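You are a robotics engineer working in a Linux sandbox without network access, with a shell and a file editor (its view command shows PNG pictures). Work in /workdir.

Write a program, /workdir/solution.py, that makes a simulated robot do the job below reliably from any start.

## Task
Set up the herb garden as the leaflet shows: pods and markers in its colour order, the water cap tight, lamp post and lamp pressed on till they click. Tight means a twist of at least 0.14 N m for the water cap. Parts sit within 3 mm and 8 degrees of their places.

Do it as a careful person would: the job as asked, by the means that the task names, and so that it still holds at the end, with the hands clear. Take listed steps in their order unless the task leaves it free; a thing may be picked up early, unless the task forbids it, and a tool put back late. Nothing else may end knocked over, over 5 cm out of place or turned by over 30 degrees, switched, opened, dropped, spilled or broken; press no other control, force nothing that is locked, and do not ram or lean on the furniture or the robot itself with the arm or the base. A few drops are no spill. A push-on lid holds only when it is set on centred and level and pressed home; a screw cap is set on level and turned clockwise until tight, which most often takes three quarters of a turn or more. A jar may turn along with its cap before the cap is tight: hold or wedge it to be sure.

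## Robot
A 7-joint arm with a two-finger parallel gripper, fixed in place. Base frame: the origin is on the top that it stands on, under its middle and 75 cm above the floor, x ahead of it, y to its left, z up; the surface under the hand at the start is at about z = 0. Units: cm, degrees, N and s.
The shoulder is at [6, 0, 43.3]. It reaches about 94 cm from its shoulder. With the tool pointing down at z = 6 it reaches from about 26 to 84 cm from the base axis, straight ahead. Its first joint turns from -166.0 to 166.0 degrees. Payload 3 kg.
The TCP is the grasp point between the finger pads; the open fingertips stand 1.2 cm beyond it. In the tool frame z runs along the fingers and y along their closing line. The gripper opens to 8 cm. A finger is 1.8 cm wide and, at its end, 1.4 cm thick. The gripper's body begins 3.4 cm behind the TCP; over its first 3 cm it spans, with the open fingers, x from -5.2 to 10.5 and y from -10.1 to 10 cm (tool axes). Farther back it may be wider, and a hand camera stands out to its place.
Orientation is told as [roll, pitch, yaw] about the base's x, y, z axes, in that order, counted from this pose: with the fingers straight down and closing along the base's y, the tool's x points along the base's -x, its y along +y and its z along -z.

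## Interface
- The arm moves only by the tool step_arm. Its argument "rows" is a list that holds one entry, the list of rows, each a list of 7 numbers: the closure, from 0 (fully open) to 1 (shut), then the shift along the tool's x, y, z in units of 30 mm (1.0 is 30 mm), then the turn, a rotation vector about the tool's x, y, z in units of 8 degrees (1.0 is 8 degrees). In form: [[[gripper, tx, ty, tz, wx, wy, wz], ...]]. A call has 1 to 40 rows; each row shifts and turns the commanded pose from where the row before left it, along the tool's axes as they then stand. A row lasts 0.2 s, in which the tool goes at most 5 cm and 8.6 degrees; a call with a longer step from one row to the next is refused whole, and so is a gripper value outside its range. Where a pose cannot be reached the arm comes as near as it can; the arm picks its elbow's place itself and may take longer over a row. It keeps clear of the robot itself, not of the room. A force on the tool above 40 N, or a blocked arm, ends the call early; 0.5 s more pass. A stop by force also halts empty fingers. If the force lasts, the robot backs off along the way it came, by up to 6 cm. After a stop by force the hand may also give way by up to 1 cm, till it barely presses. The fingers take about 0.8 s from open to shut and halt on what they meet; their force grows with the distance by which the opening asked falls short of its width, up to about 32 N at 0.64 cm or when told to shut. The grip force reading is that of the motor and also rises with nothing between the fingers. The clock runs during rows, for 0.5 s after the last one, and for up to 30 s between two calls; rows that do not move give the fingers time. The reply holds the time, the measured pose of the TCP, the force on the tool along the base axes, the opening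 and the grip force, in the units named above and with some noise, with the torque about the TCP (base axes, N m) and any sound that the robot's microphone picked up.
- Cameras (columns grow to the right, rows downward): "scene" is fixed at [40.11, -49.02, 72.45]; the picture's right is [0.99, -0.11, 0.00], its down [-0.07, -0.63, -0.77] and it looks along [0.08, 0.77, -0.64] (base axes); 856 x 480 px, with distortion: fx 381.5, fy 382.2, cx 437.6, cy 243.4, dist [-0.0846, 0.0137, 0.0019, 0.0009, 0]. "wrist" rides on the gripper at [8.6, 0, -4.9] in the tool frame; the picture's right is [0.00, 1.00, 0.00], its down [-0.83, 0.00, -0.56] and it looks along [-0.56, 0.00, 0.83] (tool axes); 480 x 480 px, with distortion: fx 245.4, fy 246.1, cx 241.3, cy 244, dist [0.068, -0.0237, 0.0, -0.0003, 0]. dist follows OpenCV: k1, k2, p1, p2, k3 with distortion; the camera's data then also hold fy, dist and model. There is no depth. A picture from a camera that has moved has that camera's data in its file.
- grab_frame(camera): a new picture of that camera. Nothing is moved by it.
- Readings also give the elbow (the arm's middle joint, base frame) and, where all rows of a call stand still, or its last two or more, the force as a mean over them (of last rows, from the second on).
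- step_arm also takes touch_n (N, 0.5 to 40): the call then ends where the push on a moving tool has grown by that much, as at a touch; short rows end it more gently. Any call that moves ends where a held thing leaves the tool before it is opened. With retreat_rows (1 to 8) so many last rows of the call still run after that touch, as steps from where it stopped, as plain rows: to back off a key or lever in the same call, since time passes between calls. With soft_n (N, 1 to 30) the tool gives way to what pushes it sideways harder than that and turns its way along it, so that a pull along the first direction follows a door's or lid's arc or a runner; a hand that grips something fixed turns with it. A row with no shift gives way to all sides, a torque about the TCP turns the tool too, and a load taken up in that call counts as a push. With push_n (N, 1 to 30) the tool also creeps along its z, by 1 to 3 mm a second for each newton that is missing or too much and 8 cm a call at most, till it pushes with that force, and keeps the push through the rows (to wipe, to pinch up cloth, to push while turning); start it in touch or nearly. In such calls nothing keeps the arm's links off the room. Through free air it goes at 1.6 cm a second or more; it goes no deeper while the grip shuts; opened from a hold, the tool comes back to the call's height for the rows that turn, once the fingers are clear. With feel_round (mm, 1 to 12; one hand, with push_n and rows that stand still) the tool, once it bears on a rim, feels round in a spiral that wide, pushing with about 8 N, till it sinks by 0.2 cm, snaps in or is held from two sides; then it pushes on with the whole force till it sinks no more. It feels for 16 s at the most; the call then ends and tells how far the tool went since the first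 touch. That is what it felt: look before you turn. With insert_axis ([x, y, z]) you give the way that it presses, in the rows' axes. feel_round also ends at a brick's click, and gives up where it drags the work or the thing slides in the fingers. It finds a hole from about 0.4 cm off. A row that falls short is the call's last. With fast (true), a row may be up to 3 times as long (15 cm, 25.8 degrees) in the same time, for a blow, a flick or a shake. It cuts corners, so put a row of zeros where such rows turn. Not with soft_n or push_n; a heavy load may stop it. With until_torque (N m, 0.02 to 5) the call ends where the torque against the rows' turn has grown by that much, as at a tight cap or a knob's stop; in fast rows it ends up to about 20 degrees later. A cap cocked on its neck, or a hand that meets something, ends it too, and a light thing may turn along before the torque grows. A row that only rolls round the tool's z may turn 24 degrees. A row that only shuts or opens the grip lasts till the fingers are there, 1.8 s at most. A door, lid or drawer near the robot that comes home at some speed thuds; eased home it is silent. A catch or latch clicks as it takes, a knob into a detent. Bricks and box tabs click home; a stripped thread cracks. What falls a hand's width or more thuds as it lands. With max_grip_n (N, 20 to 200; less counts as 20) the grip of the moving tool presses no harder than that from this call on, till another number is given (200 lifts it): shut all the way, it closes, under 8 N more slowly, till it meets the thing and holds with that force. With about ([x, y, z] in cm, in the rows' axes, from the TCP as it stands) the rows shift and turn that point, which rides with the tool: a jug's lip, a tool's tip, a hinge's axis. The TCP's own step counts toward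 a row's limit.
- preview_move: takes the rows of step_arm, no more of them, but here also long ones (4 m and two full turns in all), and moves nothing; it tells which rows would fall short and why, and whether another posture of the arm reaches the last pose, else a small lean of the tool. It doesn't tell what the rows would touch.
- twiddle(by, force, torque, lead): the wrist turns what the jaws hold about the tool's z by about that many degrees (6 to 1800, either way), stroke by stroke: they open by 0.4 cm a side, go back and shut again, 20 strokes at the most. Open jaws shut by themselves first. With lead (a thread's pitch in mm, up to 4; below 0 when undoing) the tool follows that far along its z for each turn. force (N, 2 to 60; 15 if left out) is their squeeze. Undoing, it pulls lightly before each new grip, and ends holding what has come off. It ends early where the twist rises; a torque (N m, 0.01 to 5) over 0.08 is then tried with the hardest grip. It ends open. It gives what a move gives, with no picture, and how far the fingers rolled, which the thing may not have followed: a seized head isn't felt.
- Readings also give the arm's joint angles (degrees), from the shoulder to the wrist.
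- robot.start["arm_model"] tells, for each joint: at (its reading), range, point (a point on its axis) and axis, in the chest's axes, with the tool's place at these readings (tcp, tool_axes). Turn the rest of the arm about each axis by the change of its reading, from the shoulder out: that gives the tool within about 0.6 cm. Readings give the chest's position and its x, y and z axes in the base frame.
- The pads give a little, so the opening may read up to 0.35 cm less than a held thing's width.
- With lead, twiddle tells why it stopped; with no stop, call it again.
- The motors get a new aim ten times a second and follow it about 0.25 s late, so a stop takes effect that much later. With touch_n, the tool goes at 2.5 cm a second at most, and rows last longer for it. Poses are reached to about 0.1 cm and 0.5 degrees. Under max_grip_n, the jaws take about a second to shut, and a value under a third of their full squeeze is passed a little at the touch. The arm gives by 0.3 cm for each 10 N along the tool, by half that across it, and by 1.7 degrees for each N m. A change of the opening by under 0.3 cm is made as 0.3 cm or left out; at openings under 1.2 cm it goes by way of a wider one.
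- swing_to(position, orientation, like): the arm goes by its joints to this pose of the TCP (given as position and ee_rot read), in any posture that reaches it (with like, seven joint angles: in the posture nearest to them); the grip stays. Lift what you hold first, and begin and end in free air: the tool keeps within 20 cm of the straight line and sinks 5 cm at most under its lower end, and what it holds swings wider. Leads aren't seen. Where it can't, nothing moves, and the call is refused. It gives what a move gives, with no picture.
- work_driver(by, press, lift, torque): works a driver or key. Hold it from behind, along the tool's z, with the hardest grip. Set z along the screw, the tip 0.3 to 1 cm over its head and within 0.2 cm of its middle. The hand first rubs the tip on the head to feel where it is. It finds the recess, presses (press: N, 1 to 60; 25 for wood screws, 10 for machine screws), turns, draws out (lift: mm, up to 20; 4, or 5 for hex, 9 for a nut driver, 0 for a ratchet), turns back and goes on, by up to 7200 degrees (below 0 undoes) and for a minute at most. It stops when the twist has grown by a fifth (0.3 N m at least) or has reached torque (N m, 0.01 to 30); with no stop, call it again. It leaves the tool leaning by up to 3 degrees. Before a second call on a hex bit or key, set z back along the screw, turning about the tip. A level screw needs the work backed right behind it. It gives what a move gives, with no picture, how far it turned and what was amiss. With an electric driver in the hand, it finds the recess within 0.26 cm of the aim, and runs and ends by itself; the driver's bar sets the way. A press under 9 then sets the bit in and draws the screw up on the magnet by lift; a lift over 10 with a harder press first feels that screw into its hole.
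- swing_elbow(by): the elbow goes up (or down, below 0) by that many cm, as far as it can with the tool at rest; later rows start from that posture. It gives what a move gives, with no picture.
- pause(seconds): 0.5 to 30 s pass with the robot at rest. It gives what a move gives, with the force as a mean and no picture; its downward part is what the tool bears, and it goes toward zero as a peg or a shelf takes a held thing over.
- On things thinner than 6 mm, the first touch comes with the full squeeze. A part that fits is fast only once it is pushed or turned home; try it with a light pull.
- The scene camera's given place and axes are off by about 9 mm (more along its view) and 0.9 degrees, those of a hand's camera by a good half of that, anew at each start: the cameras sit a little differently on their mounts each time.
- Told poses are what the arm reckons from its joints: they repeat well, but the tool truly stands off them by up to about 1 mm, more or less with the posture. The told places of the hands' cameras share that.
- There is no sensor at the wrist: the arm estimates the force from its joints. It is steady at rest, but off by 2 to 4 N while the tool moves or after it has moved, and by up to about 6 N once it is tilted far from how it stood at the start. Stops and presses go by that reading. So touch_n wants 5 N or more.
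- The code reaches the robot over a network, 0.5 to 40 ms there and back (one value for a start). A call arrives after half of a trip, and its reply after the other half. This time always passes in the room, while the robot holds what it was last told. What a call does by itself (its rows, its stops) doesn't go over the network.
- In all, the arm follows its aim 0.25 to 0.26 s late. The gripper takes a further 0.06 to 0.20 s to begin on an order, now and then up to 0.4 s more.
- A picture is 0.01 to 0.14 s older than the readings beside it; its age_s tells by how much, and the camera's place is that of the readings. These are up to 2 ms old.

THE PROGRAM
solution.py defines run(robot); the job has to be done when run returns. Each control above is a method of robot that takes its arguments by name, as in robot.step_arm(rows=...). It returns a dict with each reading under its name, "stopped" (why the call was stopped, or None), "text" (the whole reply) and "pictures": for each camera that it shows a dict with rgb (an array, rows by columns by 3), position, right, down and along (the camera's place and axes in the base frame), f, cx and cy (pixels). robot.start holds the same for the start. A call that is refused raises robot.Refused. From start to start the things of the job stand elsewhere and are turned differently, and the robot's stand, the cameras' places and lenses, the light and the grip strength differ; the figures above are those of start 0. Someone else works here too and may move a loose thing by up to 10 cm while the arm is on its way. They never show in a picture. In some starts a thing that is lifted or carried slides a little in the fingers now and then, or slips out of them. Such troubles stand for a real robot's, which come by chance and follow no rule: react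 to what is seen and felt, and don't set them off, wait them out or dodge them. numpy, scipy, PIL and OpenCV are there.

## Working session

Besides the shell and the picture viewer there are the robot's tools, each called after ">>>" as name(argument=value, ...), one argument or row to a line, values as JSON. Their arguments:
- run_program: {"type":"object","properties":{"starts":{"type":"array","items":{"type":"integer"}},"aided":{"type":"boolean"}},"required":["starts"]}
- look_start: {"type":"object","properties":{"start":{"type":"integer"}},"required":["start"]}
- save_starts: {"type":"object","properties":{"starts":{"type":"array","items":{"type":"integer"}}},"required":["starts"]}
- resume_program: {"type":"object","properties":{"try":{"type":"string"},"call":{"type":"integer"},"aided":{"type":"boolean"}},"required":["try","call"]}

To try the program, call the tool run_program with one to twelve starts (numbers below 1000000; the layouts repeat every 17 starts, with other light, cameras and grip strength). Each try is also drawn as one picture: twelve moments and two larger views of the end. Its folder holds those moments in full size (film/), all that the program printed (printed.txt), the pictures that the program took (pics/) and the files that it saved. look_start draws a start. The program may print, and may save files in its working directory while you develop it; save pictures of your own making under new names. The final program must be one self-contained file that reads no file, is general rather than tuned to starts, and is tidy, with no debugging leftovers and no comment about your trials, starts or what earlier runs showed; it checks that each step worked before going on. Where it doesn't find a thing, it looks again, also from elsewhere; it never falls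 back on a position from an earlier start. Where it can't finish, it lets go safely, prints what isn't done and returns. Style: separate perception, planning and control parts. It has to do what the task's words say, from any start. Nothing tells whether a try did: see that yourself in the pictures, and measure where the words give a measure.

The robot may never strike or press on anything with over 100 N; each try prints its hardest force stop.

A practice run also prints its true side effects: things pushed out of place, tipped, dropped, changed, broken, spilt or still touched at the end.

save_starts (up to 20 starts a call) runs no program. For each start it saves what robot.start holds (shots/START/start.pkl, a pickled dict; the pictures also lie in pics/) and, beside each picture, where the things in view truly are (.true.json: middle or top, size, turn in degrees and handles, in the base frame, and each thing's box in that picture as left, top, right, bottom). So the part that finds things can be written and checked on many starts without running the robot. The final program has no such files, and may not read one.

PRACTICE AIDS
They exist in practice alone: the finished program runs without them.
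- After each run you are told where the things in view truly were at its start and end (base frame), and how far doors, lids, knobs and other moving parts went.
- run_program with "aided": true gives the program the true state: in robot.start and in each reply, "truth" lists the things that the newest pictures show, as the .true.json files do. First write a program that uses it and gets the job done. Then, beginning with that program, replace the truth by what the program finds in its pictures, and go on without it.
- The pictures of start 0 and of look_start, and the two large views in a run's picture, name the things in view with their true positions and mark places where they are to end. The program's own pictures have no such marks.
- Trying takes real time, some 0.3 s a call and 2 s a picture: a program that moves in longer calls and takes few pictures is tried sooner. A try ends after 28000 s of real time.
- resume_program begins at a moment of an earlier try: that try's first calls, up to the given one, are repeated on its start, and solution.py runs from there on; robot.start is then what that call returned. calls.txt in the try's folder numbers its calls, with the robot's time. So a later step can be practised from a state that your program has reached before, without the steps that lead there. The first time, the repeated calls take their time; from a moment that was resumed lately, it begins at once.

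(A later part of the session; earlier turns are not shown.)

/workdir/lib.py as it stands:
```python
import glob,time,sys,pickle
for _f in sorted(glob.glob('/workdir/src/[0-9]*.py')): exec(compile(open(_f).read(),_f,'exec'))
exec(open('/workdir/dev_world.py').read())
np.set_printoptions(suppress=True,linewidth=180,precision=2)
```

```bash
cd /workdir && sed -n 311,610p src/50_planning.py
```

```text
        if (k, family, side) not in self.accesses:
            grasp, pose = self.grasps[k], self.part_poses[side]
            self.accesses[k, family, side] = find_access(self.obstacles, pose * grasp.pose, grasp.opening,
                                                         self.kind, pose, self.depth, family, self.tight)
        if self.accesses[k, family, side] is None:
            alike = [j for j, g in enumerate(self.grasps) if np.array_equal(g.pose.R, self.grasps[k].pose.R)]
            self.scores[alike, family, side] -= 1.0
            self.scores[k, family, side] = -np.inf
        return self.accesses[k, family, side]

    def best_access(self, families):
        """The best access with the first grasp, in one of the families of postures."""
        self.rate(np.array([0]))
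        for _ in range(30):
            scores = np.where(np.isin(np.arange(3), families), self.best()[0], -np.inf)
            access = np.isfinite(scores).any() and self.access(0, scores.argmax())
            if access is not None:
                return access or None
        return None


def awkwardness(p, R, banned):
    """The arm is most at ease with the camera toward its base, and away from poses that it has failed at."""
    inward = unit((SHOULDER - p) * [1, 1, 0])
    near = [(np.linalg.norm(p - t.p, axis=1) < 2) & ((R * t.R).sum((1, 2)) > 2.95) for t in banned]
    return 0.3 * (1 - (R[:, :, 0] * inward).sum(1)) + 3 * np.sum(near, axis=0)


def sides_of(kind, pose):
    if not kind.round:
        return [pose]
    if pose.R[2, 2] > 0.7 or pose.R[2, 2] < -0.7:
        return [pose * Pose(R=about(2, a)) for a in range(0, 360, 10)]
    level = unit(np.cross(Z, pose.R[:, 2]))
    pose = Pose(pose.p, np.c_[np.cross(level, pose.R[:, 2]), level, pose.R[:, 2]])
    return [pose * Pose(R=about(2, a + b)) for a in (0, 180) for b in (0, -10, 10)]


def plan_transfer(scene, move, banned):
    """The best grasp with which a part can be taken and set down at one of the goals.
    A weak grip counts twice if the part is to go into its seat."""
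    part = move.part
    kind, obstacles = part.kind, scene.obstacles(without=part)
    neighbours = scene.neighbours(part)
    if len(neighbours) > 1:
        return None
    tight = unit(neighbours[0].middle - part.middle) if neighbours else None
    spread = replace(scene, parts=[replace(p, pose=p.pose.moved(0.9 * tight)) if p in neighbours else p for p in scene.parts])
    grasps = pinches_of(part) if move.rough else grasps_of(kind)
    if neighbours:
        grasps = [replace(g, opening=round(g.width + 0.5, 1)) for g in grasps if abs(g.pose.R[1, 1]) > 0.9]
    merits = np.array([g.merit + min(g.merit, 0) * bool(move.seat) for g in grasps])
    poses = [part.pose * Pose(R=about(2, skew)) for skew in ((0, 5, -5) if part.racked else (0,))]
    pick = Site(spread.obstacles(without=part), kind, poses, part.depth, grasps, banned, tight, 0.5 * part.racked)
    place = Site(obstacles, kind, move.goals, move.lead, grasps, banned)
    failures = 0
    while grasps and failures < 60:
        by_family = merits[:, None] + pick.best() + place.best()
        totals = by_family.max(1)
        order = np.argsort(-totals)
        k = order[0]
        if totals[k] <= move.worst:
            break
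        unrated = next((site for site in (pick, place) if not site.rated[k]), None)
        if unrated:
            hopeful = order[(totals[order] > move.worst) & (pick.rated[order] == (unrated is place)) & ~unrated.rated[order]]
            unrated.rate(hopeful[:max(4, 300 // len(unrated.part_poses))])
            continue
        family = by_family[k].argmax()
        way_in = pick.access(k, family)
        way_out = way_in and place.access(k, family)
        if way_out:
            return Transfer(grasps[k], way_in, way_out, totals[k])
        failures += 1
    return None


def stations(scene, part, lying):
    """Where a part can be set down, upright or lying, to be taken anew; and how deep it then stands."""
    if lying:
        return free_spots(scene, part, turn(part.kind.tilts[part.kind.holder == 0])), 0.0
    if not part.kind.holder:
        return free_spots(scene, part, np.eye(3)), 0.0
    neck = scene.trough(NECK)
    if part.kind is not MARKER or any(np.linalg.norm(other.middle - neck) < 3 for other in scene.parts if other is not part):
        return [], 0.0
    return [scene.trough * Pose(NECK - 1.65 * Z, about(2, yaw)) for yaw in range(0, 360, 15)], 1.65


def free_spots(scene, part, tilt):
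    """Poses of a part with that tilt on the freest spots of the board."""
    kind = part.kind
    turns = [tilt] if kind.round and abs(tilt[2, 2]) > 0.99 else [about(2, yaw) @ tilt for yaw in range(0, 360, 45)]
    others = Obstacles([s for s in scene.fixed() if s.pose.p[2] + s.half[2] > BOARD_TOP + 0.5]
                       + [s for other in scene.parts if other is not part for s in other.solids()])
    inner = BOARD.half[:2] - 5
    grid = np.stack(np.meshgrid(*[np.arange(-h, h, 1.5) for h in inner], [BOARD.half[2] + 2]), -1).reshape(-1, 3)
    spots = (scene.trough * BOARD.pose)(grid)
    merit = np.minimum(others.distance(spots), 11) - 0.2 * abs(off_axis(spots) - 42) - 0.02 * np.linalg.norm(spots - part.middle, axis=1)
    goals = []
    for _ in range(2):
        spot = spots[merit.argmax()]
        merit[np.linalg.norm(spots - spot, axis=1) < 7] = -99
        for R in turns:
            skin = kind.cloud.points @ R.T
            pose = Pose(np.r_[spot[:2] - (R @ Z)[:2] * kind.height / 2, BOARD_TOP - skin[:, 2].min()], R)
            ends = (scene.trough * BOARD.pose).inv()(pose.p + skin)
            if others.clearance(kind.cloud, *stacked([pose]), 2.0)[0] > 1.5 and (abs(ends[:, :2]) < BOARD.half[:2] + 3).all():
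                goals.append(pose)
    return goals


@dataclass
class Move:
    """What is to be done with a part next: it goes to its seat or, without one, to a station."""
    part: Part
    goals: list
    lead: float
    worst: float                # the lowest score of a transfer that will do
    seat: Seat = None
    rough: bool = False
    transfer: Transfer = None


def seating(part, seats, worst):
    seat = next(s for s in seats if s.colour == part.colour)
    return Move(part, [seat.pose * Pose(R=about(2, yaw)) for yaw in part.facings], seat.lead, worst, seat)


def parking(scene, part, lying):
    return Move(part, *stations(scene, part, lying), -16, rough=lying and not part.upright)


def fetching(scene, part):
    """A part that lies awkwardly is taken into the open just as it lies."""
    return Move(part, free_spots(scene, part, part.pose.R), 0.0, -25, rough=True)


def moves_toward(scene, parts, seats):
    """The moves that bring one of the parts nearer to its seat, the better ones first."""
    steady = [part for part in parts if not part.tumbled]
    yield from (seating(part, seats, -6.5) for part in steady if part.upright)
    yield from (parking(scene, part, part.pose.R[2, 2] < -0.7) for part in steady if not (part.upright and part.parkings))
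    yield from (seating(part, seats, -25) for part in steady if part.upright)
    yield from (seating(part, seats, -10) for part in steady if not part.upright)
    yield from (fetching(scene, part) for part in parts if part.tumbled or not part.upright and not part.parkings)
    yield from (seating(part, seats, -25) for part in steady if not part.upright)


def moves_aside(scene, part):
    yield from (parking(scene, part, lying) for lying in (False, True) if not part.tumbled)
    yield fetching(scene, part)


def first_feasible(scene, moves, banned):
    for move in moves:
        move.transfer = move.goals and plan_transfer(scene, move, banned)
        print('      option', move.part, 'seat' if move.seat else 'rough' if move.rough else 'station', len(move.goals), move.transfer and round(move.transfer.score, 1)) #dev
        if move.transfer:
            return move
    return None


def blockers_of(scene, part, seats, banned):
    """The loose things that have to go before a part can be moved."""
    def is_free_without(others):
        rest = replace(scene, parts=[other for other in scene.parts if other not in others])
        return first_feasible(rest, moves_toward(rest, [part], seats), banned) is not None

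    distances = {other: Obstacles(other.solids()).distance(part.middle) for other in scene.loose()
                 if other is not part and not other.racked}
    blockers = sorted((other for other in distances if distances[other] < 14), key=distances.get)
    if not blockers or not is_free_without(blockers):
        return []
    for other in blockers[::-1]:
        rest = [blocker for blocker in blockers if blocker is not other]
        blockers = rest if rest and is_free_without(rest) else blockers
    return blockers


def plan_move(scene, seats, banned):
    """The next move toward filling one of the seats."""
    def room(part):
        others = Obstacles([s for other in scene.loose() if other is not part for s in other.solids()])
        return np.sort(others.distances(part.middle)[:, 0])[:3].clip(0, 8).sum()

    parts = sorted(scene.parts_for(seats), key=lambda part: (not part.upright, -room(part)))
    return first_feasible(scene, itertools.chain(
        moves_toward(scene, parts, seats),
        (move for part in parts for other in blockers_of(scene, part, seats, banned) for move in moves_aside(scene, other)),
        (move for part in parts if not part.racked for move in moves_aside(scene, part))), banned)


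def gentle_stops(a, b):
    """The ends of the pieces into which a swing is cut so that a load hardly sways in any."""
    share = np.linspace(0, 1, 9)[:, None]
    for count in range(1, 6):
        stops = np.linspace(a, b, count + 1)
        ups = [link_frames(s + share * (t - s))[0][6][:, 2] for s, t in zip(stops, stops[1:])]
        if all((up * unit(up[0] + share * (up[-1] - up[0]))).sum(1).min() > np.cos(np.radians(6.5)) for up in ups):
            break
    return list(stops[1:])


class Router:
    """Finds swings of the arm that keep the hand, its load and the links off all things."""

    def __init__(self, obstacles, opening, load=None):
        self.obstacles = obstacles
        self.clouds = [HAND, fingers(opening)] + ([load] if load else [])
        self.loaded = load is not None
        self.random = np.random.default_rng(0)
        self.refused = []

    def room(self, q):
        R, _, _, p = link_frames(q)
        room = np.minimum(arm_room(self.obstacles, q), body_room(p, R[6]) + SWING_MARGIN)
        for cloud in self.clouds:
            if room.min() > 0:
                room = np.minimum(room, self.obstacles.clearance(cloud, p, R[6], 3.5))
        return room

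    def is_free(self, a, b):
        """Whether the swing from a to b is short and keeps more clearance the farther it is from its ends."""
        travel = abs(b - a) @ [0.9, 0.9, 0.7, 0.7, 0.4, 0.4, 0.25]
        share = np.linspace(0, 1, int(travel / 2.0) + 3)
        q = a + share[:, None] * (b - a)
        p = link_frames(q)[3]
        if (np.linalg.norm(p - p[0] - share[:, None] * (p[-1] - p[0]), axis=1).max() > 14
                or p[:, 2].min() < min(p[0, 2], p[-1, 2]) - 3):
            return False
        if len(q) > 12 and self.room(q[3:-3:6]).min() < 0.3:
            return False
        room = self.room(q)
        needed = np.minimum.reduce([np.full(len(q), SWING_MARGIN), room[0] - 0.2 + 0.1 * share * travel,
                                    room[-1] - 0.2 + 0.1 * (1 - share) * travel])
        return bool((room >= needed).all() and room.min() > 0)

    def via(self, a, b):
        """A random posture in free air, more or less between two others."""
        share = self.random.uniform(-0.1, 1.1)
        middle = a + np.clip(share, 0, 1) * (b - a)
        tool = tool_at(middle)
        if self.random.random() < 0.3:
            q = middle + self.random.normal(0, 15, 7)
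        else:
            shift = self.random.normal(0, 3, 3) + self.random.uniform(0, 14) * Z
            shift += self.random.uniform(0, 1) * max(34 - off_axis(tool.p), 0) * unit((tool.p - SHOULDER) * [1, 1, 0])
            upright = turn(self.random.uniform(0, 0.8) * turn_of(turn_onto(tool.R[:, 2], -Z)))
            options = postures(tool.moved(shift).turned(upright), 6.0)
            options = options[swingable(options)]
            if not len(options):
                return None
            q = options[(abs(options - middle) @ JOINT_WEIGHT + posture_cost(options)).argmin()]
        sound = swingable(q) and q[3] < 161 and all(abs(q - other).max() >= 8 for other in self.refused)
        if self.loaded and family_of(a) == family_of(b) != family_of(q):
            return None
        return q if sound and self.room(q[None])[0] > 2 * SWING_MARGIN else None

    def route(self, start, goals):
        """Postures that lead from the start to one of the goals, or None."""
        for q in self.refused:
            goals = goals[abs(goals - q).max(1) >= 8]
        if not len(goals):
            return None
        goals = goals[np.argsort(abs(goals - start) @ JOINT_WEIGHT * 0.3 + posture_cost(goals))]
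        distinct = [goals[0]]
        for q in goals:
            if len(distinct) < 3 and abs(q - np.array(distinct)).max(1).min() > 35:
                distinct.append(q)
        for goal in distinct:
            if self.is_free(start, goal):
                return self.stops([start, goal])
            trees = [[start]], [[goal]]
            for _ in range(70):
                q = self.via(start, goal)
                if q is None:
                    continue
                links = []
                for tree in trees:
                    near = sorted(tree, key=lambda path: abs(path[-1] - q) @ JOINT_WEIGHT + 40 * len(path))[:2]
                    links.append(next((path for path in near if self.is_free(path[-1], q)), None))
                    if links[-1]:
                        tree.append(links[-1] + [q])
                if all(links):
                    return self.stops(links[0] + [q] + links[1][::-1])
        return None

    def stops(self, path):
        for k in range(len(path) - 2, 0, -1):
            if len(path) > 3 and self.is_free(path[k - 1], path[k + 1]):
                path = path[:k] + path[k + 1:]
        return [q for a, b in zip(path, path[1:]) for q in (gentle_stops(a, b) if self.loaded else [b])]
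```

```bash
cd /workdir && cat src/60_control.py
```

```text
# ======================================================================================
# Control
# ======================================================================================

CAP_TORQUE = 0.2            # N m; tight is 0.14
CAP_OPENING = 5.2
CAP_LEAD = 0.3              # how far the cap sinks in a turn
LEAST_TURN = 270            # a cap that is hard to turn before this sits cocked
LEAN = 0.2                  # how far a marker's top can be pushed aside in the rack


class Trouble(Exception):
    """A step did not go as planned."""


class NoWay(Trouble):
    """The arm does not get to a pose of the tool."""

    def __init__(self, pose):
        super().__init__(f'no way to {pose.p.round(1)}')
        self.pose = pose


class Slip(Trouble):
    """A part has left the fingers."""


def reading_pose(reply):
    return Pose(reply['position'], Rotation.from_euler('xyz', reply['ee_rot'], degrees=True).as_matrix() @ DOWN)


class Arm:
    """Moves the arm, and keeps track of the pose that it was last told (its aim)."""

    def __init__(self, robot):
        self.robot = robot
        self.clicks = 0
        self.note(robot.start)
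        self.aim = self.tool
        self.closure = 1 - self.gap / FULL_OPENING

    def note(self, reply):
        self.reply = reply
        self.tool = reading_pose(reply)
        self.q = np.array(reply['joint angles'], float)
        self.gap = float(reply['finger_gap'])
        self.force = np.array(reply['contact_force'], float)
        heard = ' '.join(line for line in reply['text'].splitlines() if line.startswith('heard'))
        self.clicks += 'snap' in heard or 'click' in heard
        tell_reply(self) #dev

    def rows_through(self, poses):
        rows = []
        for a, b in zip(poses, poses[1:]):
            step = a.inv() * b
            rows.append([float(v) for v in (np.clip(self.closure, 0, 1), *(step.p / 3), *(turn_of(step.R) / 8))])
        return rows

    def still(self, count):
        return self.rows_through([self.aim] * (count + 1))

    def run(self, rows, **options):
        self.note(self.robot.step_arm(rows=[rows], **options))

    def follow(self, poses, **options):
        """Goes through the poses, one a row. False if it was stopped or fell short."""
        poses = [self.aim] + list(poses)
        for k in range(0, len(poses) - 1, 40):
            stretch = poses[k:k + 41]
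            self.run(self.rows_through(stretch), **options)
            shift, angle = self.tool.gap_to(stretch[-1])
            if self.reply['stopped'] or shift > 0.6 or angle > 2.5:
                self.aim = self.tool
                return False
            self.aim = stretch[-1]
        return True

    def glide(self, way, step=1.2, **options):
        return self.follow(along([self.aim] + list(way), step, min(5.0, 8 * step))[1:], **options)

    def can_glide(self, way):
        rows = self.rows_through(along([self.aim] + list(way), 2.0, 7.0))
        verdict = self.robot.preview_move(rows=[rows[:40]])['text']
        if 'every row is in reach' not in verdict: print('      preview', self.q, verdict[:400]) #dev
        return 'every row is in reach' in verdict

    def settle(self, target, point=(0, 0, 0), tolerance=0.04):
        """Trims the aim till the point (tool frame) stands where it would with the tool at the target."""
        for _ in range(4):
            error = target(point) - self.tool(point)
            if np.linalg.norm(error[:2]) < tolerance and abs(error[2]) < 2 * tolerance:
                break
            self.follow([self.aim.moved(0.7 * error)] * 2)

    def rest(self):
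        """Takes over the pose in which a call that moves by itself has left the tool."""
        self.aim = self.tool

    def swing(self, q):
        target = tool_at(q)
        with warnings.catch_warnings():
            warnings.simplefilter('ignore')
            angles = Rotation.from_matrix(target.R @ DOWN).as_euler('xyz', degrees=True)
        self.note(self.robot.swing_to(position=target.p.tolist(), orientation=angles.tolist(), like=q.tolist()))
        shift, angle = self.tool.gap_to(target)
        arrived = not self.reply['stopped'] and shift < 0.6 and angle < 2.5
        self.aim = target if arrived else self.tool
        return arrived

    def trace(self, q):
        """Takes the tool along the way of a swing by rows; the arm then picks its posture itself."""
        travel = abs(q - self.q) @ [1.0, 1.0, 1.0, 1.0, 0.5, 0.5, 0.5]
        way = [tool_at(s) for s in np.linspace(self.q, q, int(travel / 6) + 2)[1:]]
        return self.can_glide(way) and self.glide(way, 2.5)

    def open_to(self, opening):
        self.closure = 1 - opening / FULL_OPENING
        if abs(self.gap - opening) > 0.1:
            self.run(self.still(2))

    def shut(self):
        self.closure = 1.0
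        self.run(self.still(3))


@dataclass
class Hold:
    """A part in the fingers."""
    part: Part
    pose: Pose                  # of the part, in the tool's frame
    grasp: Grasp
    gap: float
    known: bool = True          # False once it has shifted in a way that is not known


class Pilot:
    """Takes the hand through the room and does the single motions of the job."""

    def __init__(self, arm, scene):
        self.arm, self.scene = arm, scene
        self.hold = None
        self.way_out = []       # back to free air, while the hand is down among the things

    def held_part(self):
        return replace(self.hold.part, pose=self.arm.tool * self.hold.pose, depth=0.0)

    def check_hold(self):
        if self.hold and self.arm.gap < min(0.5 * self.hold.gap, 0.35):
            part, self.hold = self.hold.part, None
            raise Slip(f'the {part} slipped out of the fingers')
        if self.hold and self.hold.known and abs(self.arm.gap - self.hold.gap) > 0.6:
            self.hold.known = False
            raise Trouble(f'the {self.hold.part} has shifted in the fingers')

    def swing(self, router, q):
        try:
            return self.arm.swing(q)
        except self.arm.robot.Refused:
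            print('      refused', self.arm.q, q) #dev
            router.refused.append(q)
            return self.arm.trace(q)

    def travel(self, goals):
        """Swings the arm to one of the postures, which are all of one pose of the tool."""
        arm, target = self.arm, tool_at(goals[0])
        load = self.hold and Cloud(self.hold.pose(self.hold.part.kind.cloud.points))
        router = Router(self.scene.obstacles(), round(arm.gap, 1), load)
        for _ in range(6):
            if router.room(arm.q[None])[0] < 0.4:
                arm.glide([arm.aim.moved(3 * Z)], 0.6, touch_n=8)
            for q in router.route(arm.q, goals) or []:
                arrived = self.swing(router, q)
                self.check_hold()
                if not arrived or abs(arm.q - q).max() > 20:
                    break
            else:
                if arm.tool.gap_to(target)[0] > 0.6:
                    break
            shift, angle = arm.tool.gap_to(target)
            if shift < 0.6 and angle < 2.5:
                return
        raise NoWay(target)

    def approach(self, access, opening=None):
        """Goes to the start of an access, and makes sure that the arm can follow it from there."""
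        if opening is not None:
            self.arm.open_to(min(opening, self.arm.gap))
        try:
            self.travel(access.postures)
        except NoWay:
            raise NoWay(access.way[-1]) from None
        if not self.arm.can_glide(with_roll(access.way[1:], access.tight)):
            raise NoWay(access.way[-1])
        if opening is not None:
            self.arm.open_to(opening)

    def creep(self, target, step, touch=7):
        """Moves to a pose unless it touches something first."""
        arrived = self.arm.glide([target], step, touch_n=touch)
        self.check_hold()
        return arrived

    def descend(self, way, point=(0, 0, 0)):
        """From free air to the pose just clear of the part."""
        self.way_out = [way[0]]
        if not self.creep(way[1], 0.6, 8):
            raise Trouble('the hand met something on its way down')
        self.way_out = [way[1], way[0]]
        self.arm.settle(way[1], point)

    def withdraw(self):
        way, self.way_out = self.way_out, []
        for pose, step in zip(way, (0.3, 0.9)):
            if pose is way[-1] or pose.p[2] > self.arm.aim.p[2]:
                self.arm.glide([pose], step)
                self.check_hold()

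    def reach(self, tool):
        """The last bit of the way, straight down."""
        self.arm.settle(tool.moved((self.way_out[0].p - tool.p)[2] * Z))
        if not self.creep(self.arm.aim.moved((tool.p - self.arm.tool.p)[2] * Z), 0.2, 6):
            if (self.arm.tool.p - tool.p)[2] > 0.2:
                raise Trouble('the fingers met something on their way down')
            self.arm.glide([self.arm.aim.moved(0.12 * Z)])

    def wedge_in(self, tool, opening, marker, tight):
        """The last bit of the way to a marker in the rack. The hand rolls so that one pad's edge dips into the gap,
        nudges the marker aside as far as its slot lets it lean, and rolls back as the finger goes in."""
        arm, edge = self.arm, leading_edge(tool, opening, marker, tight)
        corner = marker.pose(MARKER.height * Z) + MARKER.solids[1].half[1] * tight
        out, down = (corner - tool(edge)) @ tight, (corner - tool(edge))[2]
        above = tool.turned(wedge_roll(tight), tool(edge)).moved((out + 0.3) * tight + (down + 0.5) * Z)
        arm.glide([above], 0.4)
        arm.settle(above, edge)
        self.creep(arm.aim.moved(-0.95 * Z), 0.1, 5)
        print('      dipped', (arm.tool(edge) - corner) @ tight, (arm.tool(edge) - corner)[2], 'of', -down, arm.force) #dev
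        if arm.tool(edge)[2] > corner[2] - 0.08:
            raise Trouble('the finger did not dip in between the markers')
        arm.glide([arm.aim.moved(-((arm.aim(edge) - corner) @ tight + 1.2 * LEAN) * tight)], 0.25)
        print('      nudged', (arm.tool(edge) - corner) @ tight, (arm.tool(edge) - corner)[2], arm.force) #dev
        entered = tool.moved((arm.aim(edge) - tool(edge)) @ tight * tight + max(-down - 0.4, 0) * Z)
        self.creep(entered, 0.25, 16)
        print('      entered', (arm.tool(edge) - corner) @ tight, (arm.tool(edge) - corner)[2], arm.force, arm.tool.gap_to(tool)) #dev
        if arm.tool(edge)[2] < corner[2] - 0.2:
            self.creep(tool.moved(-1.4 * LEAN * tight), 0.25, 16)
        print('      wedged', (arm.tool(edge) - corner) @ tight, (arm.tool(edge) - corner)[2], arm.force, arm.tool.gap_to(tool)) #dev
        if arm.tool(edge)[2] > tool(edge)[2] + 0.25:
            raise Trouble('the finger did not get in between the markers')

    def grip(self, part, grasp):
        """Shuts the fingers on a part; they centre it and square it up between them."""
        self.arm.shut()
        if self.arm.gap < 0.2 or abs(self.arm.gap - grasp.width + 0.1) > (1.5 if grasp.rough else 0.4):
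            gap = self.arm.gap
            self.arm.open_to(grasp.opening)
            raise Trouble(f'the fingers closed to {gap:.1f} cm on the {part}')
        print('      gripped', self.arm.gap, self.arm.force) #dev
        pose = self.arm.tool.inv() * part.pose
        pose = pose.turned(turn_onto(pose.R @ grasp.pose.R[:, 1], Y), PAD_MIDDLE * Z)
        pose.p[1] = grasp.pose.inv().p[1]
        self.hold = Hold(part, pose, replace(grasp, pose=pose.inv()), self.arm.gap, not grasp.rough)

    def height_over(self, goal):
        return self.held_part().pose.p[2] - goal.p[2]

    def lower(self, goal, lead):
        """Lowers the held part till it bears, slowly where it enters and where it ends. Returns how high it stayed."""
        heights = [self.height_over(goal)]
        while heights[-1] > -0.7:
            h = heights[-1]
            heights.append(h - (0.3 if h > lead + 0.9 else 0.25 if 0.6 < h < lead - 1.5 else 0.12))
        self.arm.follow([self.arm.aim.moved((h - heights[0]) * Z) for h in heights[1:]], touch_n=6)
        self.check_hold()
        return self.height_over(goal)

    def feel_in(self, goal, width):
        """Feels round for the opening that the held part goes into. Returns how high it stayed."""
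        self.arm.run(self.arm.still(3), push_n=8, feel_round=width, insert_axis=(self.arm.aim.R.T @ -Z).tolist())
        self.arm.rest()
        self.check_hold()
        return self.height_over(goal)

    def let_go(self):
        """Opens the fingers; returns the part where it then is."""
        part, opening = self.held_part(), self.hold.grasp.opening
        self.hold = None
        self.arm.open_to(opening)
        if self.way_out:
            self.way_out[0] = self.arm.aim.moved(max((self.way_out[0].p - self.arm.aim.p)[2], 2.0) * Z)
        return part

    def set_down(self):
        """The last resort: lowers the held part onto whatever is below it, and lets go."""
        self.way_out = [self.arm.aim] * 2
        self.arm.glide([self.arm.aim.moved(-self.arm.aim.p[2] * Z)], 0.4, touch_n=6)
        self.let_go()

    def press(self, height):
        """Comes down from that height over a part and presses it with the fingertips, harder and harder, till it clicks."""
        arm, clicks, unloaded = self.arm, self.arm.clicks, self.arm.force[2]
        if self.creep(arm.aim.moved(-(height + 0.8) * Z), 0.15, 5):
            raise Trouble('there was nothing to press on')
        start = arm.tool.p[2]
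        print('      touched', arm.tool.p, arm.force) #dev
        for _ in range(40):
            if arm.clicks > clicks or arm.force[2] - unloaded > 33 or arm.reply['stopped'] and arm.force[2] > 20:
                break
            if start - arm.tool.p[2] > 2.5:
                raise Trouble('the part gave way under the fingers')
            rows = arm.rows_through([arm.aim, arm.aim.moved(-0.12 * Z)])
            arm.aim = arm.aim.moved(-0.12 * Z)
            arm.run(rows)
        print('      pressed', arm.tool.p, arm.force, arm.clicks - clicks) #dev
        return arm.clicks > clicks

    def twiddle(self, angle, centre):
        """Turns the cap between the fingers, and brings the open fingers back over its axis.
        Returns how far they rolled, and whether they stopped at the torque asked."""
        arm = self.arm
        reply = arm.robot.twiddle(by=angle, force=25, torque=CAP_TORQUE * (1 if angle > 0 else 3), lead=10 * CAP_LEAD * np.sign(angle))
        arm.note(reply)
        arm.rest()
        arm.open_to(CAP_OPENING)
        rolled = np.sign(angle) * abs(float(reply.get('fingers rolled', 0)))
        centred = Pose(centre - CAP_LEAD * rolled / 360 * Z, turn_onto(arm.tool.R[:, 2], -Z) @ arm.tool.R)
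        arm.glide([centred], 0.3, touch_n=8)
        return rolled, 'torque asked' in (reply['stopped'] or '')

    def screw(self):
        """Turns the cap till it is tight; if it binds early, undoes it and begins anew. False if it stays loose."""
        top, turned, restarts = self.arm.tool.p, 0.0, 0
        for _ in range(9):
            rolled, hard = self.twiddle(400, top - CAP_LEAD * turned / 360 * Z)
            turned += rolled
            print('      turned', turned, hard, self.arm.tool.p, self.arm.q) #dev
            if hard and (turned > LEAST_TURN or restarts == 2):
                return True
            if hard:
                self.twiddle(-turned - 90, top + CAP_LEAD / 4 * Z)
                turned, restarts = 0.0, restarts + 1
        return False
```

```bash
cd /workdir && cat src/70_job.py
```

```text
# ======================================================================================
# The job
# ======================================================================================

# Poses of the tool (place, yaw, pitch) to look for the trough from; and, counted from it, to look at all things from.
FIRST_LOOKS = [((38, 15, 30), 0, 30), ((38, -8, 30), 0, 30), ((38, 38, 30), 0, 30), ((46, 15, 36), 0, 20), ((34, 15, 36), 60, 25)]
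SURVEY = [((2, 2, 18), -60, 25), ((4, -13, 13), 0, 15), ((-4, -34, 17), 0, 30), ((8, -34, 17), 15, 30), ((2, -20, 17), 60, 30),
          ((0, 2, 24), 30, 10), ((-10, 15, 17), 90, 15), ((-10, 22, 17), 30, 30), ((-10, 29, 17), 0, 30), ((-4, 36, 17), -15, 30)]
GONE = 0.25         # a part in plain view that matches worse than this is not where it was
MOST_TURNS, MOST_TROUBLES, MOST_REPEATS = 140, 40, 6


class Lookout:
    """Takes the hand's camera to where it is needed, and keeps the scene true to what it shows."""

    def __init__(self, pilot):
        self.pilot, self.arm, self.scene = pilot, pilot.arm, pilot.scene
        self.eye = Eye()
        self.doubts = []        # places where the scene may be wrong
        self.rounds = 0
        self.post_measured = False

    def look(self):
        picture = self.arm.robot.grab_frame(camera='wrist')['pictures']['wrist']
        log_picture(self, picture) #dev
        return View(self.eye, picture, self.arm.tool, self.arm.gap)

    def look_from(self, poses):
        """A view from the first of the poses that the arm gets to, in a list; empty if there is none."""
        obstacles = self.scene.obstacles()
        for goals in itertools.islice(filter(len, (free_postures(obstacles, pose) for pose in poses)), 2):
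            try:
                self.pilot.travel(goals)
            except NoWay:
                continue
            self.arm.open_to(FULL_OPENING)
            return [self.look()]
        return []

    def look_round(self, place, height, count=3):
        views = []
        for poses in viewpoints(place, height):
            views += self.look_from(poses) if len(views) < count else []
        return views

    def tour(self):
        """Views of the whole work space; each tour takes them from somewhat other places."""
        aside = 4 * (self.rounds > 0) * about(2, 140 * self.rounds) @ X
        self.rounds += 1
        return [view for p, yaw, pitch in SURVEY
                for view in self.look_from(tool_pose(self.scene.trough.p + p + aside + rise * Z, yaw, pitch) for rise in (0, 6, 12))]

    def survey(self):
        """Finds the trough, learns how the camera sits, reads the leaflet and finds the parts."""
        scene, views = self.scene, []
        for p, yaw, pitch in FIRST_LOOKS:
            views = self.look_from([tool_pose(p, yaw, pitch)])
            scene.trough = views and find_trough(views[0])
            if scene.trough:
                break
        else:
            raise Trouble('the trough was not found')
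        scene.unseen = 19.0
        views += self.tour()
        scene.trough = fit_trough(views, scene.trough, Obstacles([]), (1.2, 0.8, 0.5, 0.3, 0.2, 0.1, 0.1), True)
        print('   trough', scene.trough.p, turn_of(scene.trough.R), 'mount', self.eye.mount.p, turn_of(self.eye.mount.R), match_of(TROUGH_LOOKS, scene.trough, views, Obstacles([]))) #dev
        if match_of(TROUGH_LOOKS, scene.trough, views, Obstacles([])).share < 0.6:
            raise Trouble('the views of the trough do not agree')
        self.eye.balance = balance_of(views, scene.trough)
        order = next(filter(None, (read_leaflet(view, scene.trough) for view in self.leaflet_views(views))), None)
        if not order:
            raise Trouble('the leaflet could not be read')
        scene.steps = steps_of(scene.trough, order)
        self.take_stock(views, AREA)
        if scene.missing():
            scene.unseen = 19.0
            self.take_stock(views + self.tour(), AREA)

    def leaflet_views(self, views):
        yield from views
        for y, x in itertools.product((-13, 0, 13), (5, 0)):
            yield from self.look_from([tool_pose(self.scene.trough((x, y, 14)), 0, 15)])

    def take_stock(self, views, area):
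        """Drops the parts that are not where they were, and looks for all that are missing."""
        scene = self.scene
        scene.unseen = 0.0
        self.track(views)
        for part in scene.loose():
            if self.is_gone(part, views):
                scene.remove(part)
        search = scene.missing() and Search(views, area)
        for kind, colour, count in scene.missing():
            count -= sum(self.claim(seat, views) for seat in scene.seats if (seat.kind, seat.colour) == (kind, colour) and not seat.part)
            for part in search.find(kind, colour, count, scene) if count > 0 else []:
                scene.add(part)
                print('      found', part, part.middle, 'axis', part.pose.R[:, 2], 'yaw %.0f' % turn_of(part.pose.R)[2], part.depth, part.sure) #dev
        print('   missing', [(k.name, c, n) for k, c, n in scene.missing()]) #dev

    def track(self, views):
        """Follows the trough, which slides a little whenever something is pushed into it. Returns the change."""
        parts, old = self.scene.parts + ([self.pilot.held_part()] if self.pilot.hold else []), self.scene.trough
        pose, match = track_trough(views, old, Obstacles([s for part in parts for s in part.solids()]))
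        print('      track', (pose.p - old.p)[:2], turn_of(pose.R)[2], '%.2f %.0f' % (match.share, match.visible)) #dev
        if match.visible > PLAIN and match.share > 0.7:
            self.scene.move_trough(pose)
        return self.scene.trough * old.inv()

    def claim(self, seat, views):
        """Whether the views show a part in the seat; it is then taken into the scene."""
        if not seat.tried:
            return False
        part, match = fit_part(seat.filled(), views, self.scene.obstacles(), FINE, (0.2, 0.2, 0.3, 0, 0, 0))
        print('      claim', part, part.pose.p - seat.pose.p, match) #dev
        if match.share > 0.45 and np.linalg.norm(part.pose.p - seat.pose.p) < 0.5:
            seat.part = seat.filled()
            self.scene.parts.append(seat.part)
        return seat.part is not None

    def is_gone(self, part, views):
        _, match = fit_part(part, views, self.scene.obstacles(part), FINE[1:])
        if match.visible > 2 * PLAIN and match.share < 0.4: print('      weak', part, part.middle, match) #dev
        return match.visible > (5 if part.looks.tint == 'white' else 2) * PLAIN and match.share < GONE and not match.views

    def lose(self, part, why):
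        self.scene.remove(part)
        self.doubts.append(part.middle)
        raise Trouble(f'the {part} {why}')

    def study(self, place):
        """Looks closely at a place from several sides and puts the scene right there."""
        views, scene = self.look_round(place, 21), self.scene
        doubtful = [part for part in scene.loose() if not part.sure and np.linalg.norm(part.middle - place) < 7]
        known = [part for part in scene.parts if part not in doubtful]
        scene.parts = list(known)
        self.take_stock(views, np.clip(place[:2, None] + [-25, 25], AREA[:, :1], AREA[:, 1:]))
        for part in scene.parts:
            if part not in known and np.linalg.norm(part.middle - place) < 7:
                part.sure = True
                part.parkings = max((old.parkings for old in doubtful if old.kind is part.kind), default=0)

    def check_round(self, part, view):
        """Makes sure that the loose things round a part are still where they were."""
        for other in self.scene.loose():
            if other is not part and np.linalg.norm(other.middle - part.middle) < 20 and self.is_gone(other, [view]):
                self.lose(other, 'is no longer where it was')

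    def locate(self, part, views):
        """Updates the pose of a part from close views, of which the last is new. Returns the change."""
        things = self.scene.obstacles(part)
        fitted, match = refit(part, views, things)
        latest = match_of(part.looks, fitted.pose, views[-1:], things, floor_of(part))
        print('      locate', part, fitted.middle - part.middle, turn_of(fitted.pose.R @ part.pose.R.T), '%.2f %.0f / %.2f %.0f' % (match.share, match.visible, latest.share, latest.visible)) #dev
        if latest.visible > PLAIN and latest.share < GONE:
            self.lose(part, 'is no longer where it was')
        if match.visible < PLAIN or match.share < 0.45:
            return Pose()
        change, (shift, angle) = fitted.pose * part.pose.inv(), part.pose.gap_to(fitted.pose)
        part.pose = fitted.pose
        if shift > 0.7 or angle > 8:
            raise Trouble(f'the {part} stands otherwise than thought')
        return change

    def check_held(self, view, suspect):
        """Puts the hold right if the part has slid in the fingers."""
        hold = self.pilot.hold
        slid = fit_held(self.pilot.held_part(), view, self.scene.obstacles(), suspect)
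        if slid:
            hold.pose = self.arm.tool.inv() * slid.pose
            hold.grasp = replace(hold.grasp, pose=hold.pose.inv())

    def check_seated(self, seat):
        """Makes sure that a part that has been let go is in its seat."""
        views = [self.look()]
        self.track(views)
        part, match = fit_part(seat.part, views, self.scene.obstacles(seat.part), FINE, (0.3, 0.3, 0.1, 0, 0, 0))
        print('      seated', part, part.pose.p - seat.pose.p, '%.2f %.0f' % (match.share, match.visible)) #dev
        if match.visible > PLAIN and match.share < GONE:
            self.lose(seat.part, 'is not seen in its place')

    def measure_post(self, post):
        """The pose of the mounted post, with its lean."""
        views = self.look_round(post.pose(15 * Z), 15, 2)
        fitted, match = fit_part(post, views, self.scene.obstacles(post), FINE, (0.1, 0.1, 0.05, 0.7, 0.7, 1.5), Pose(post.pose(post.depth * Z)))
        print('      post top', fitted.pose(16.8 * Z), 'was', post.pose(16.8 * Z), turn_of(fitted.pose.R), match) #dev
        self.post_measured = True
        if match.share > 0.45:
            post.pose = fitted.pose
        return post.pose

    def inspect(self):
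        """Whether all parts are seen in their seats."""
        views = [view for y in (-11, 9) for view in self.look_round(self.scene.trough((-2, y, 3)), 24, 1)]
        self.track(views)
        for seat in self.scene.seats:
            print('      inspect', seat.part, (lambda f: (f[0].pose.p - seat.pose.p, '%.2f %.0f' % (f[1].share, f[1].visible)))(fit_part(seat.part, views, self.scene.obstacles(seat.part), FINE, (0.3, 0.3, 0.3, 0, 0, 0)))) #dev
            if self.is_gone(seat.part, views):
                self.lose(seat.part, 'is not seen in its place')
        return True


class Gardener:
    """Does the leaflet's steps in their order, and gets over what goes wrong on the way."""

    def __init__(self, robot):
        self.arm, self.scene = Arm(robot), Scene()
        self.pilot = Pilot(self.arm, self.scene)
        self.lookout = Lookout(self.pilot)
        self.banned = []        # poses of the tool that did not work
        self.finished = False

    def work(self):
        troubles = collections.Counter()
        for _ in range(MOST_TURNS):
            try:
                self.advance()
            except (Trouble, self.arm.robot.Refused) as trouble:
                print(f'{self.arm.reply["time_s"]:.0f} s: {trouble}')
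                troubles[str(trouble)] += 1
                if isinstance(trouble, NoWay):
                    self.banned.append(trouble.pose)
                if isinstance(trouble, Slip):
                    self.lookout.doubts.append(np.r_[self.arm.tool.p[:2], 4.0])
            if self.finished or sum(troubles.values()) > MOST_TROUBLES or max(troubles.values(), default=0) > MOST_REPEATS:
                break

    def advance(self):
        """Does the next thing that is due."""
        scene = self.scene
        step = next((step for step in scene.steps if not all(seat.part and seat.fast for seat in step)), [])
        seats = [seat for seat in step if not seat.part]
        wanted = scene.parts_for(seats)
        unsure = [part for part in wanted if not part.sure]
        if self.pilot.way_out:
            self.pilot.withdraw()
        elif self.pilot.hold:
            self.put_down()
        elif not scene.steps:
            self.lookout.survey()
        elif self.lookout.doubts:
            self.lookout.study(self.lookout.doubts.pop())
        elif not step:
            self.finished = self.lookout.inspect()
        elif not seats:
            self.fasten(step[0])
        elif seats[0].kind is LAMP and not self.lookout.post_measured:
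            seats[0].pose = self.lookout.measure_post(scene.steps[-2][0].part) * LAMP_ON_POST
        elif len(wanted) < len(seats):
            self.lookout.take_stock(self.lookout.tour(), AREA)
            if any(kind is seats[0].kind for kind, _, _ in scene.missing()):
                raise Trouble(f'a {seats[0].kind.name} is not to be seen')
        elif unsure and len(unsure) == len(wanted) or any(not part.upright and part.middle[2] > 6 for part in unsure):
            self.lookout.study(unsure[0].middle)
        else:
            move = plan_move(scene, seats, self.banned)
            if not move:
                for part in wanted:
                    part.sure = False
                raise Trouble(f'no way was found to take a {seats[0].kind.name}')
            tell_move(self, move) #dev
            if not move.part.sure:
                return self.lookout.study(move.part.middle)
            self.take(move.part, move.transfer)
            self.bring(move)

    def reach_for(self, part, access, opening):
        """Brings the open fingers down to a part, looking at it on the way."""
        pilot, lookout = self.pilot, self.lookout
        if part.kind.round:
            part.pose = access.goal
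        pilot.approach(access, opening)
        views = [lookout.look()]
        change = lookout.locate(part, views)
        lookout.check_round(part, views[0])
        way = [access.way[0]] + [change * pose for pose in access.way[1:]]
        try:
            pilot.descend(way)
            change = lookout.locate(part, views + [lookout.look()])
            if access.tight is None:
                pilot.reach(change * way[2])
            else:
                pilot.wedge_in(change * way[2], opening, part, access.tight)
        except Trouble:
            self.banned.append(way[2])
            raise

    def take(self, part, transfer):
        self.reach_for(part, transfer.pick, transfer.grasp.opening)
        try:
            self.pilot.grip(part, transfer.grasp)
        except Trouble as trouble:
            self.lookout.lose(part, f'was missed: {trouble}')
        self.scene.remove(part)
        if transfer.pick.tight is not None:
            self.arm.glide([self.arm.aim.moved(1.4 * LEAN * transfer.pick.tight)])
        self.pilot.withdraw()

    def access_to(self, goals, lead):
        """A way to one of the goals; with a load the wrist is turned over only if there is no other."""
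        hold, obstacles = self.pilot.hold, self.scene.obstacles()
        site = Site(obstacles, hold.part.kind, goals, lead, [hold.grasp], self.banned)
        return site.best_access([family_of(self.arm.q)]) or site.best_access(range(3))

    def carry_over(self, access, suspect=False):
        """Carries the held part to just above its goal, and returns the goal as it is seen from there;
        None if the part has slid so far in the fingers that the way has to be planned anew."""
        pilot, lookout = self.pilot, self.lookout
        pilot.approach(access)
        view = lookout.look()
        if pilot.hold.known:
            lookout.check_held(view, suspect)
        goal = lookout.track([view]) * access.goal
        change = goal * pilot.hold.pose.inv() * access.way[2].inv()
        if np.linalg.norm(turn_of(change.R)) > 3:
            return None
        pilot.descend([access.way[0]] + [change * pose for pose in access.way[1:]], pilot.hold.pose.p)
        return goal

    def insert(self, goal, lead):
        """Lowers the held part into its place; False if it stays on top."""
        pilot = self.pilot
        height = pilot.lower(goal, lead)
        print('      lowered %.2f of %.2f' % (height, lead)) #dev
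        if lead and height > 0.3:
            height = pilot.feel_in(goal, 5)
            print('      felt %.2f' % height, 'off', pilot.held_part().pose.p - goal.p) #dev
            if np.linalg.norm((pilot.held_part().pose.p - goal.p)[:2]) > 0.9 or height < -0.9:
                return False
        return not lead or height < max(0.55, (0.2 if pilot.hold.part.kind is DOME else 0.45) * lead)

    def bring(self, move):
        """Takes the held part to its goal and lets it go there."""
        pilot, clicks = self.pilot, self.arm.clicks
        goals = [self.scene.trough.inv() * goal for goal in move.goals]
        access, misses = move.transfer.place, 0
        for attempt in range(5):
            if attempt or family_of(self.arm.q) != family_of(access.postures[0]):
                access = self.access_to([self.scene.trough * goal for goal in goals], move.lead)
            try:
                goal = access and self.carry_over(access, misses > 0)
                if goal:
                    if move.seat:
                        move.seat.tried = True
                    if self.insert(goal, move.lead):
                        break
                    self.banned += access.way[2:] * (misses > 0)
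                    misses += 1
                    pilot.withdraw()
            except NoWay as trouble:
                self.banned.append(trouble.pose)
        else:
            raise Trouble(f'the {move.part} did not go in')
        part = self.leave(goal, move.lead)
        if move.seat:
            move.seat.part = part
            move.seat.fast |= part.kind is not CAP and self.arm.clicks > clicks
        pilot.withdraw()
        if move.seat:
            self.lookout.check_seated(move.seat)

    def leave(self, goal, lead):
        """Lets the held part go, and takes it into the scene."""
        part = self.pilot.let_go()
        part = replace(part, pose=goal, depth=lead, parkings=part.parkings + 1, sure=bool(lead) or part.upright and part.kind is not DOME)
        self.scene.parts.append(part)
        return part

    def put_down(self):
        """Sets the held part down at a station or, failing that, on a free spot just as it is held."""
        part, known = self.pilot.held_part(), self.pilot.hold.known
        options = (stations(self.scene, part, lying) for lying in (not part.upright, part.upright) if known)
        for goals, lead in itertools.chain(options, [(free_spots(self.scene, part, part.pose.R), 0.0)]):
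            access = goals and self.access_to(goals, lead)
            goal = access and self.carry_over(access)
            if goal and self.insert(goal, lead):
                self.leave(goal, lead).sure = bool(lead)
                return
            self.pilot.withdraw()
        raise Trouble(f'there is no place to put the {part} down')

    def access_from_above(self, part, height, opening):
        grasp = Grasp(Pose((part.kind.height + height) * Z, DOWN), opening, opening)
        goals = [part.pose * Pose(R=about(2, yaw)) for yaw in range(0, 360, 360 if part.kind.round else 45)]
        access = Site(self.scene.obstacles(part), part.kind, goals, part.depth, [grasp], self.banned).best_access(range(3))
        if not access:
            raise Trouble(f'no way was found to the top of the {part}')
        tell_access(self, access) #dev
        return access

    def fasten(self, seat):
        """Screws the cap tight, or presses the post or the lamp on till it clicks."""
        part, pilot = seat.part, self.pilot
        if part.kind is CAP:
            self.reach_for(part, self.access_from_above(part, 0.3, CAP_OPENING), CAP_OPENING)
            seat.fast = pilot.screw()
            if seat.fast:
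                part.pose = seat.pose = seat.pose.moved(-CAP_SINKS * Z)
        else:
            access = self.access_from_above(part, TIP, 0.0)
            pilot.approach(access, 0.0)
            pilot.descend(access.way)
            seat.fast = pilot.press((access.way[1].p - access.way[2].p)[2])
        pilot.withdraw()
        self.arm.open_to(FULL_OPENING)
        self.lookout.check_seated(seat)
        if not seat.fast:
            raise Trouble(f'the {part} is not fast yet')

    def finish(self):
        """Lets go of what is still held, takes the hand clear and tells what is not done."""
        pilot = self.pilot
        for action in (pilot.withdraw, self.put_down, self.put_down, pilot.set_down, pilot.withdraw):
            try:
                if pilot.hold or action == pilot.withdraw:
                    action()
            except (Trouble, self.arm.robot.Refused) as trouble:
                print(trouble)
        undone = [seat for seat in self.scene.seats if not (seat.part and seat.fast)]
        if self.finished:
            print('The herb garden is set up.')
        elif not self.scene.steps:
            print('Not done: nothing has been set up.')
        else:
            print('Not done:', ', '.join(str(seat.filled()) for seat in undone) or 'the last check')


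def run(robot):
    gardener = Gardener(robot)
    gardener.work()
    gardener.finish()
```

```bash
cd /workdir && cat dev_run.py lg.py lo.sh pv.sh; cat ex/skip.py; ls runs/ | tail -30; ls runs/026_start113
```

```text
import pickle,time
np.set_printoptions(suppress=True,linewidth=200,precision=2)
import builtins,signal,os,re,sys,traceback
LIMIT=4800
def _late(*a): builtins.print('WATCHDOG',flush=True); os._exit(3)
signal.signal(signal.SIGALRM,_late); signal.alarm(LIMIT)
_T0=time.time(); _NOW=[0,0,0]
def print(*x):
    s=re.sub(r'(\d\.\d\d)\d+',r'\1',' '.join(map(str,x)).replace('np.float64','').replace('np.float32',''))
    open('out.txt','a').write(s+'\n')
    if not s.startswith(' '): builtins.print(s)
KEYS=('time_s','position','ee_rot','contact_force','moment','finger_gap','gripper_force','joint angles','elbow','chest position','chest axes','mean force')
def tell_reply(a):
    r=a.reply; _NOW[0]=r['time_s']; _NOW[2]+=1
    x=[l.replace("the force on the tool changed by as much as was asked; the commanded pose now lies on the row's line, as far along as the tool got",'TOUCH').replace('; the commanded pose is now the measured one','') for l in r['text'].split('\n') if l.split(':')[0] not in KEYS and not l.startswith(('joints allow','stops so far'))]
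    if x and r is not a.robot.start: print('        %.1f'%r['time_s'],a.tool.p,'F',r['contact_force'],'gap',r['finger_gap'],x)
def log_picture(lo,pic):
    a=lo.arm; h=lo.pilot.hold; tag=sys._getframe(2).f_code.co_name
    if tag=='look_from': tag=sys._getframe(3).f_code.co_name
    P=lambda t:(t.p,t.R)
    e=dict(tag=tag,t=_NOW[0],tool=P(a.tool),gap=a.gap,q=a.q,pic=dict(pic,rgb=cv2.imencode('.png',pic['rgb'])[1]),mount=P(lo.eye.mount),balance=lo.eye.balance,
           trough=lo.scene.trough and P(lo.scene.trough),parts=[(p.kind.name,p.colour,p.depth,p.pose.p,p.pose.R) for p in lo.scene.parts],holders=[(s.pose.p,s.pose.R,s.half) for s in lo.scene.holders],
           held=h and (h.part.kind.name,h.part.colour,h.pose.p,h.pose.R))
    pickle.dump(e,open('log.pk','ab')); print('        pic',_NOW[1],tag,'%.1f'%_NOW[0]); _NOW[1]+=1
def tell_access(g,a): print('     access',describe(a.way[-1]),'leg',(a.way[0].p-a.way[1].p).round(1),a.postures[posture_cost(a.postures).argmin()].round())
def tell_move(g,m):
    print('  == %.0f s (real %.0f)'%(_NOW[0],time.time()-_T0),m.part,m.part.middle,'seat' if m.seat else 'station','score %.1f width %.2f'%(m.transfer.score,m.transfer.grasp.width))
    tell_access(g,m.transfer.pick); tell_access(g,m.transfer.place)
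_run=run
def run(robot):
    try: _run(robot)
    except Exception: print(traceback.format_exc())
    print('end %.0f s, real %.0f s'%(_NOW[0],time.time()-_T0))
"""Helpers for log.pk files. exec after lib.py."""
import builtins,re
def tell_reply(*a): pass
def rundir(run,start=None): return glob.glob('/workdir/runs/%03d_start%s'%(run,start if start is not None else '*'))[0]
def entries(d):
    L=[]; f=open(d+'/log.pk','rb')
    for _ in range(5000):
        try: L.append(pickle.load(f))
        except Exception: break
    return L
KINDS={k.name:k for k,_,_ in KIT}
def eye_of(e): return Eye(Pose(*e['mount']),e['balance'])
def view_of(e,eye=None): return View(eye or eye_of(e),dict(e['pic'],rgb=cv2.imdecode(e['pic']['rgb'],1)),Pose(*e['tool']),e['gap'])
def scene_of(e):
    sc=Scene(Pose(*e['trough']),unseen=0)
    sc.parts=[Part(KINDS[n],Pose(p,R),c,d) for n,c,d,p,R in e['parts']]
    sc.holders=[Solid(Pose(p,R),h) for p,R,h in e['holders']]
    sc.steps=steps_of(sc.trough,COLOURS)
    for s in sc.seats:
        s.part=next((p for p in sc.parts if p.kind is s.kind and np.linalg.norm(p.pose.p-s.pose.p)<0.6),None)
    return sc
def held_of(e):
    if e['held']: n,c,p,R=e['held']; return Part(KINDS[n],Pose(*e['tool'])*Pose(p,R),c)
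def picture(e,win=None,scale=1.0,over=True,gamma=0.8,label='',extra=()):
    v=view_of(e); im=cv2.imdecode(e['pic']['rgb'],1)[...,::-1]
    x,y,w,h=win or (0,0,480,480)
    im=cv2.resize((255*(im[y:y+h,x:x+w]/255.)**gamma).astype(np.uint8),None,fx=scale,fy=scale,interpolation=cv2.INTER_CUBIC if scale>1 else cv2.INTER_AREA)
    if over and e['trough']:
        for part in scene_of(e).parts+[held_of(e)]*bool(e['held'])+list(extra):
            for c in contours_of(part.looks,part.pose,[v],Obstacles([]),floor_of(part)):
                for u in (v.project(part.pose(c.points))-[x,y]+0.5)*scale-0.5: cv2.circle(im,tuple(int(round(t)) for t in u),0 if scale<1.5 else 1,(255,0,255) if part in extra else (255,255,0),-1)
    cv2.putText(im,label+' %s %.0f'%(e['tag'],e['t']),(3,13),0,0.45,(0,255,255),1); return im
def sheet(ims,cols,f='/workdir/tmp/m.png'):
    h=max(i.shape[0] for i in ims); w=max(i.shape[1] for i in ims); rows=-(-len(ims)//cols)
    M=np.zeros((rows*h,cols*w,3),np.uint8)
    for k,i in enumerate(ims): M[k//cols*h:k//cols*h+i.shape[0],k%cols*w:k%cols*w+i.shape[1]]=i
    cv2.imwrite(f,M)
def print(*x,**k): builtins.print(re.sub(r'(\d\.\d\d)\d+',r'\1',' '.join(map(str,x)).replace('np.float64','').replace('np.float32','')),flush=True)
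#!/bin/bash
# lo.sh RUN START [from-pattern] : condensed log
f=$(printf "/workdir/runs/%03d_start%s/out.txt" $1 $2)
grep -v "found \|near \|option" $f | sed -n "/${3:-trough}/,\$p" | awk '/^ +pic /{p=p" #"$2; next} {print $0 p; p=""}' | sed 's/stopped in row/sir/; s/the tool went since the first touch/went/; s/it sank and bears again, or is held from two sides/SANK/; s/  */ /g' | cut -c1-${W:-190} | head -${N:-200}
#!/bin/bash
cd /workdir; timeout 300 python3 -c "exec(open('pv.py').read())" "$@"
_survey=Lookout.survey
def _skip(self):
    _survey(self); sc=self.scene
    for step in sc.steps[:SKIP]:
        for seat in step: sc.holders+=seat.filled().solids()
    sc.steps=sc.steps[SKIP:]
Lookout.survey=_skip
SKIP=3; MOST_TROUBLES=6; signal.alarm(2200)
021_start33
021_start4
021_start9
022_start1
023_start18
023_start34
023_start38
023_start39
023_start40
023_start47
024_start19
024_start20
024_start56
024_start59
025_start35
025_start36
025_start37
025_start42
025_start73
026_start102
026_start106
026_start108
026_start111
026_start112
026_start113
026_start115
026_start116
026_start117
026_start35
026_start42
calls.txt
film
film.png
log.pk
out.txt
pics
printed.txt
solution.py
```

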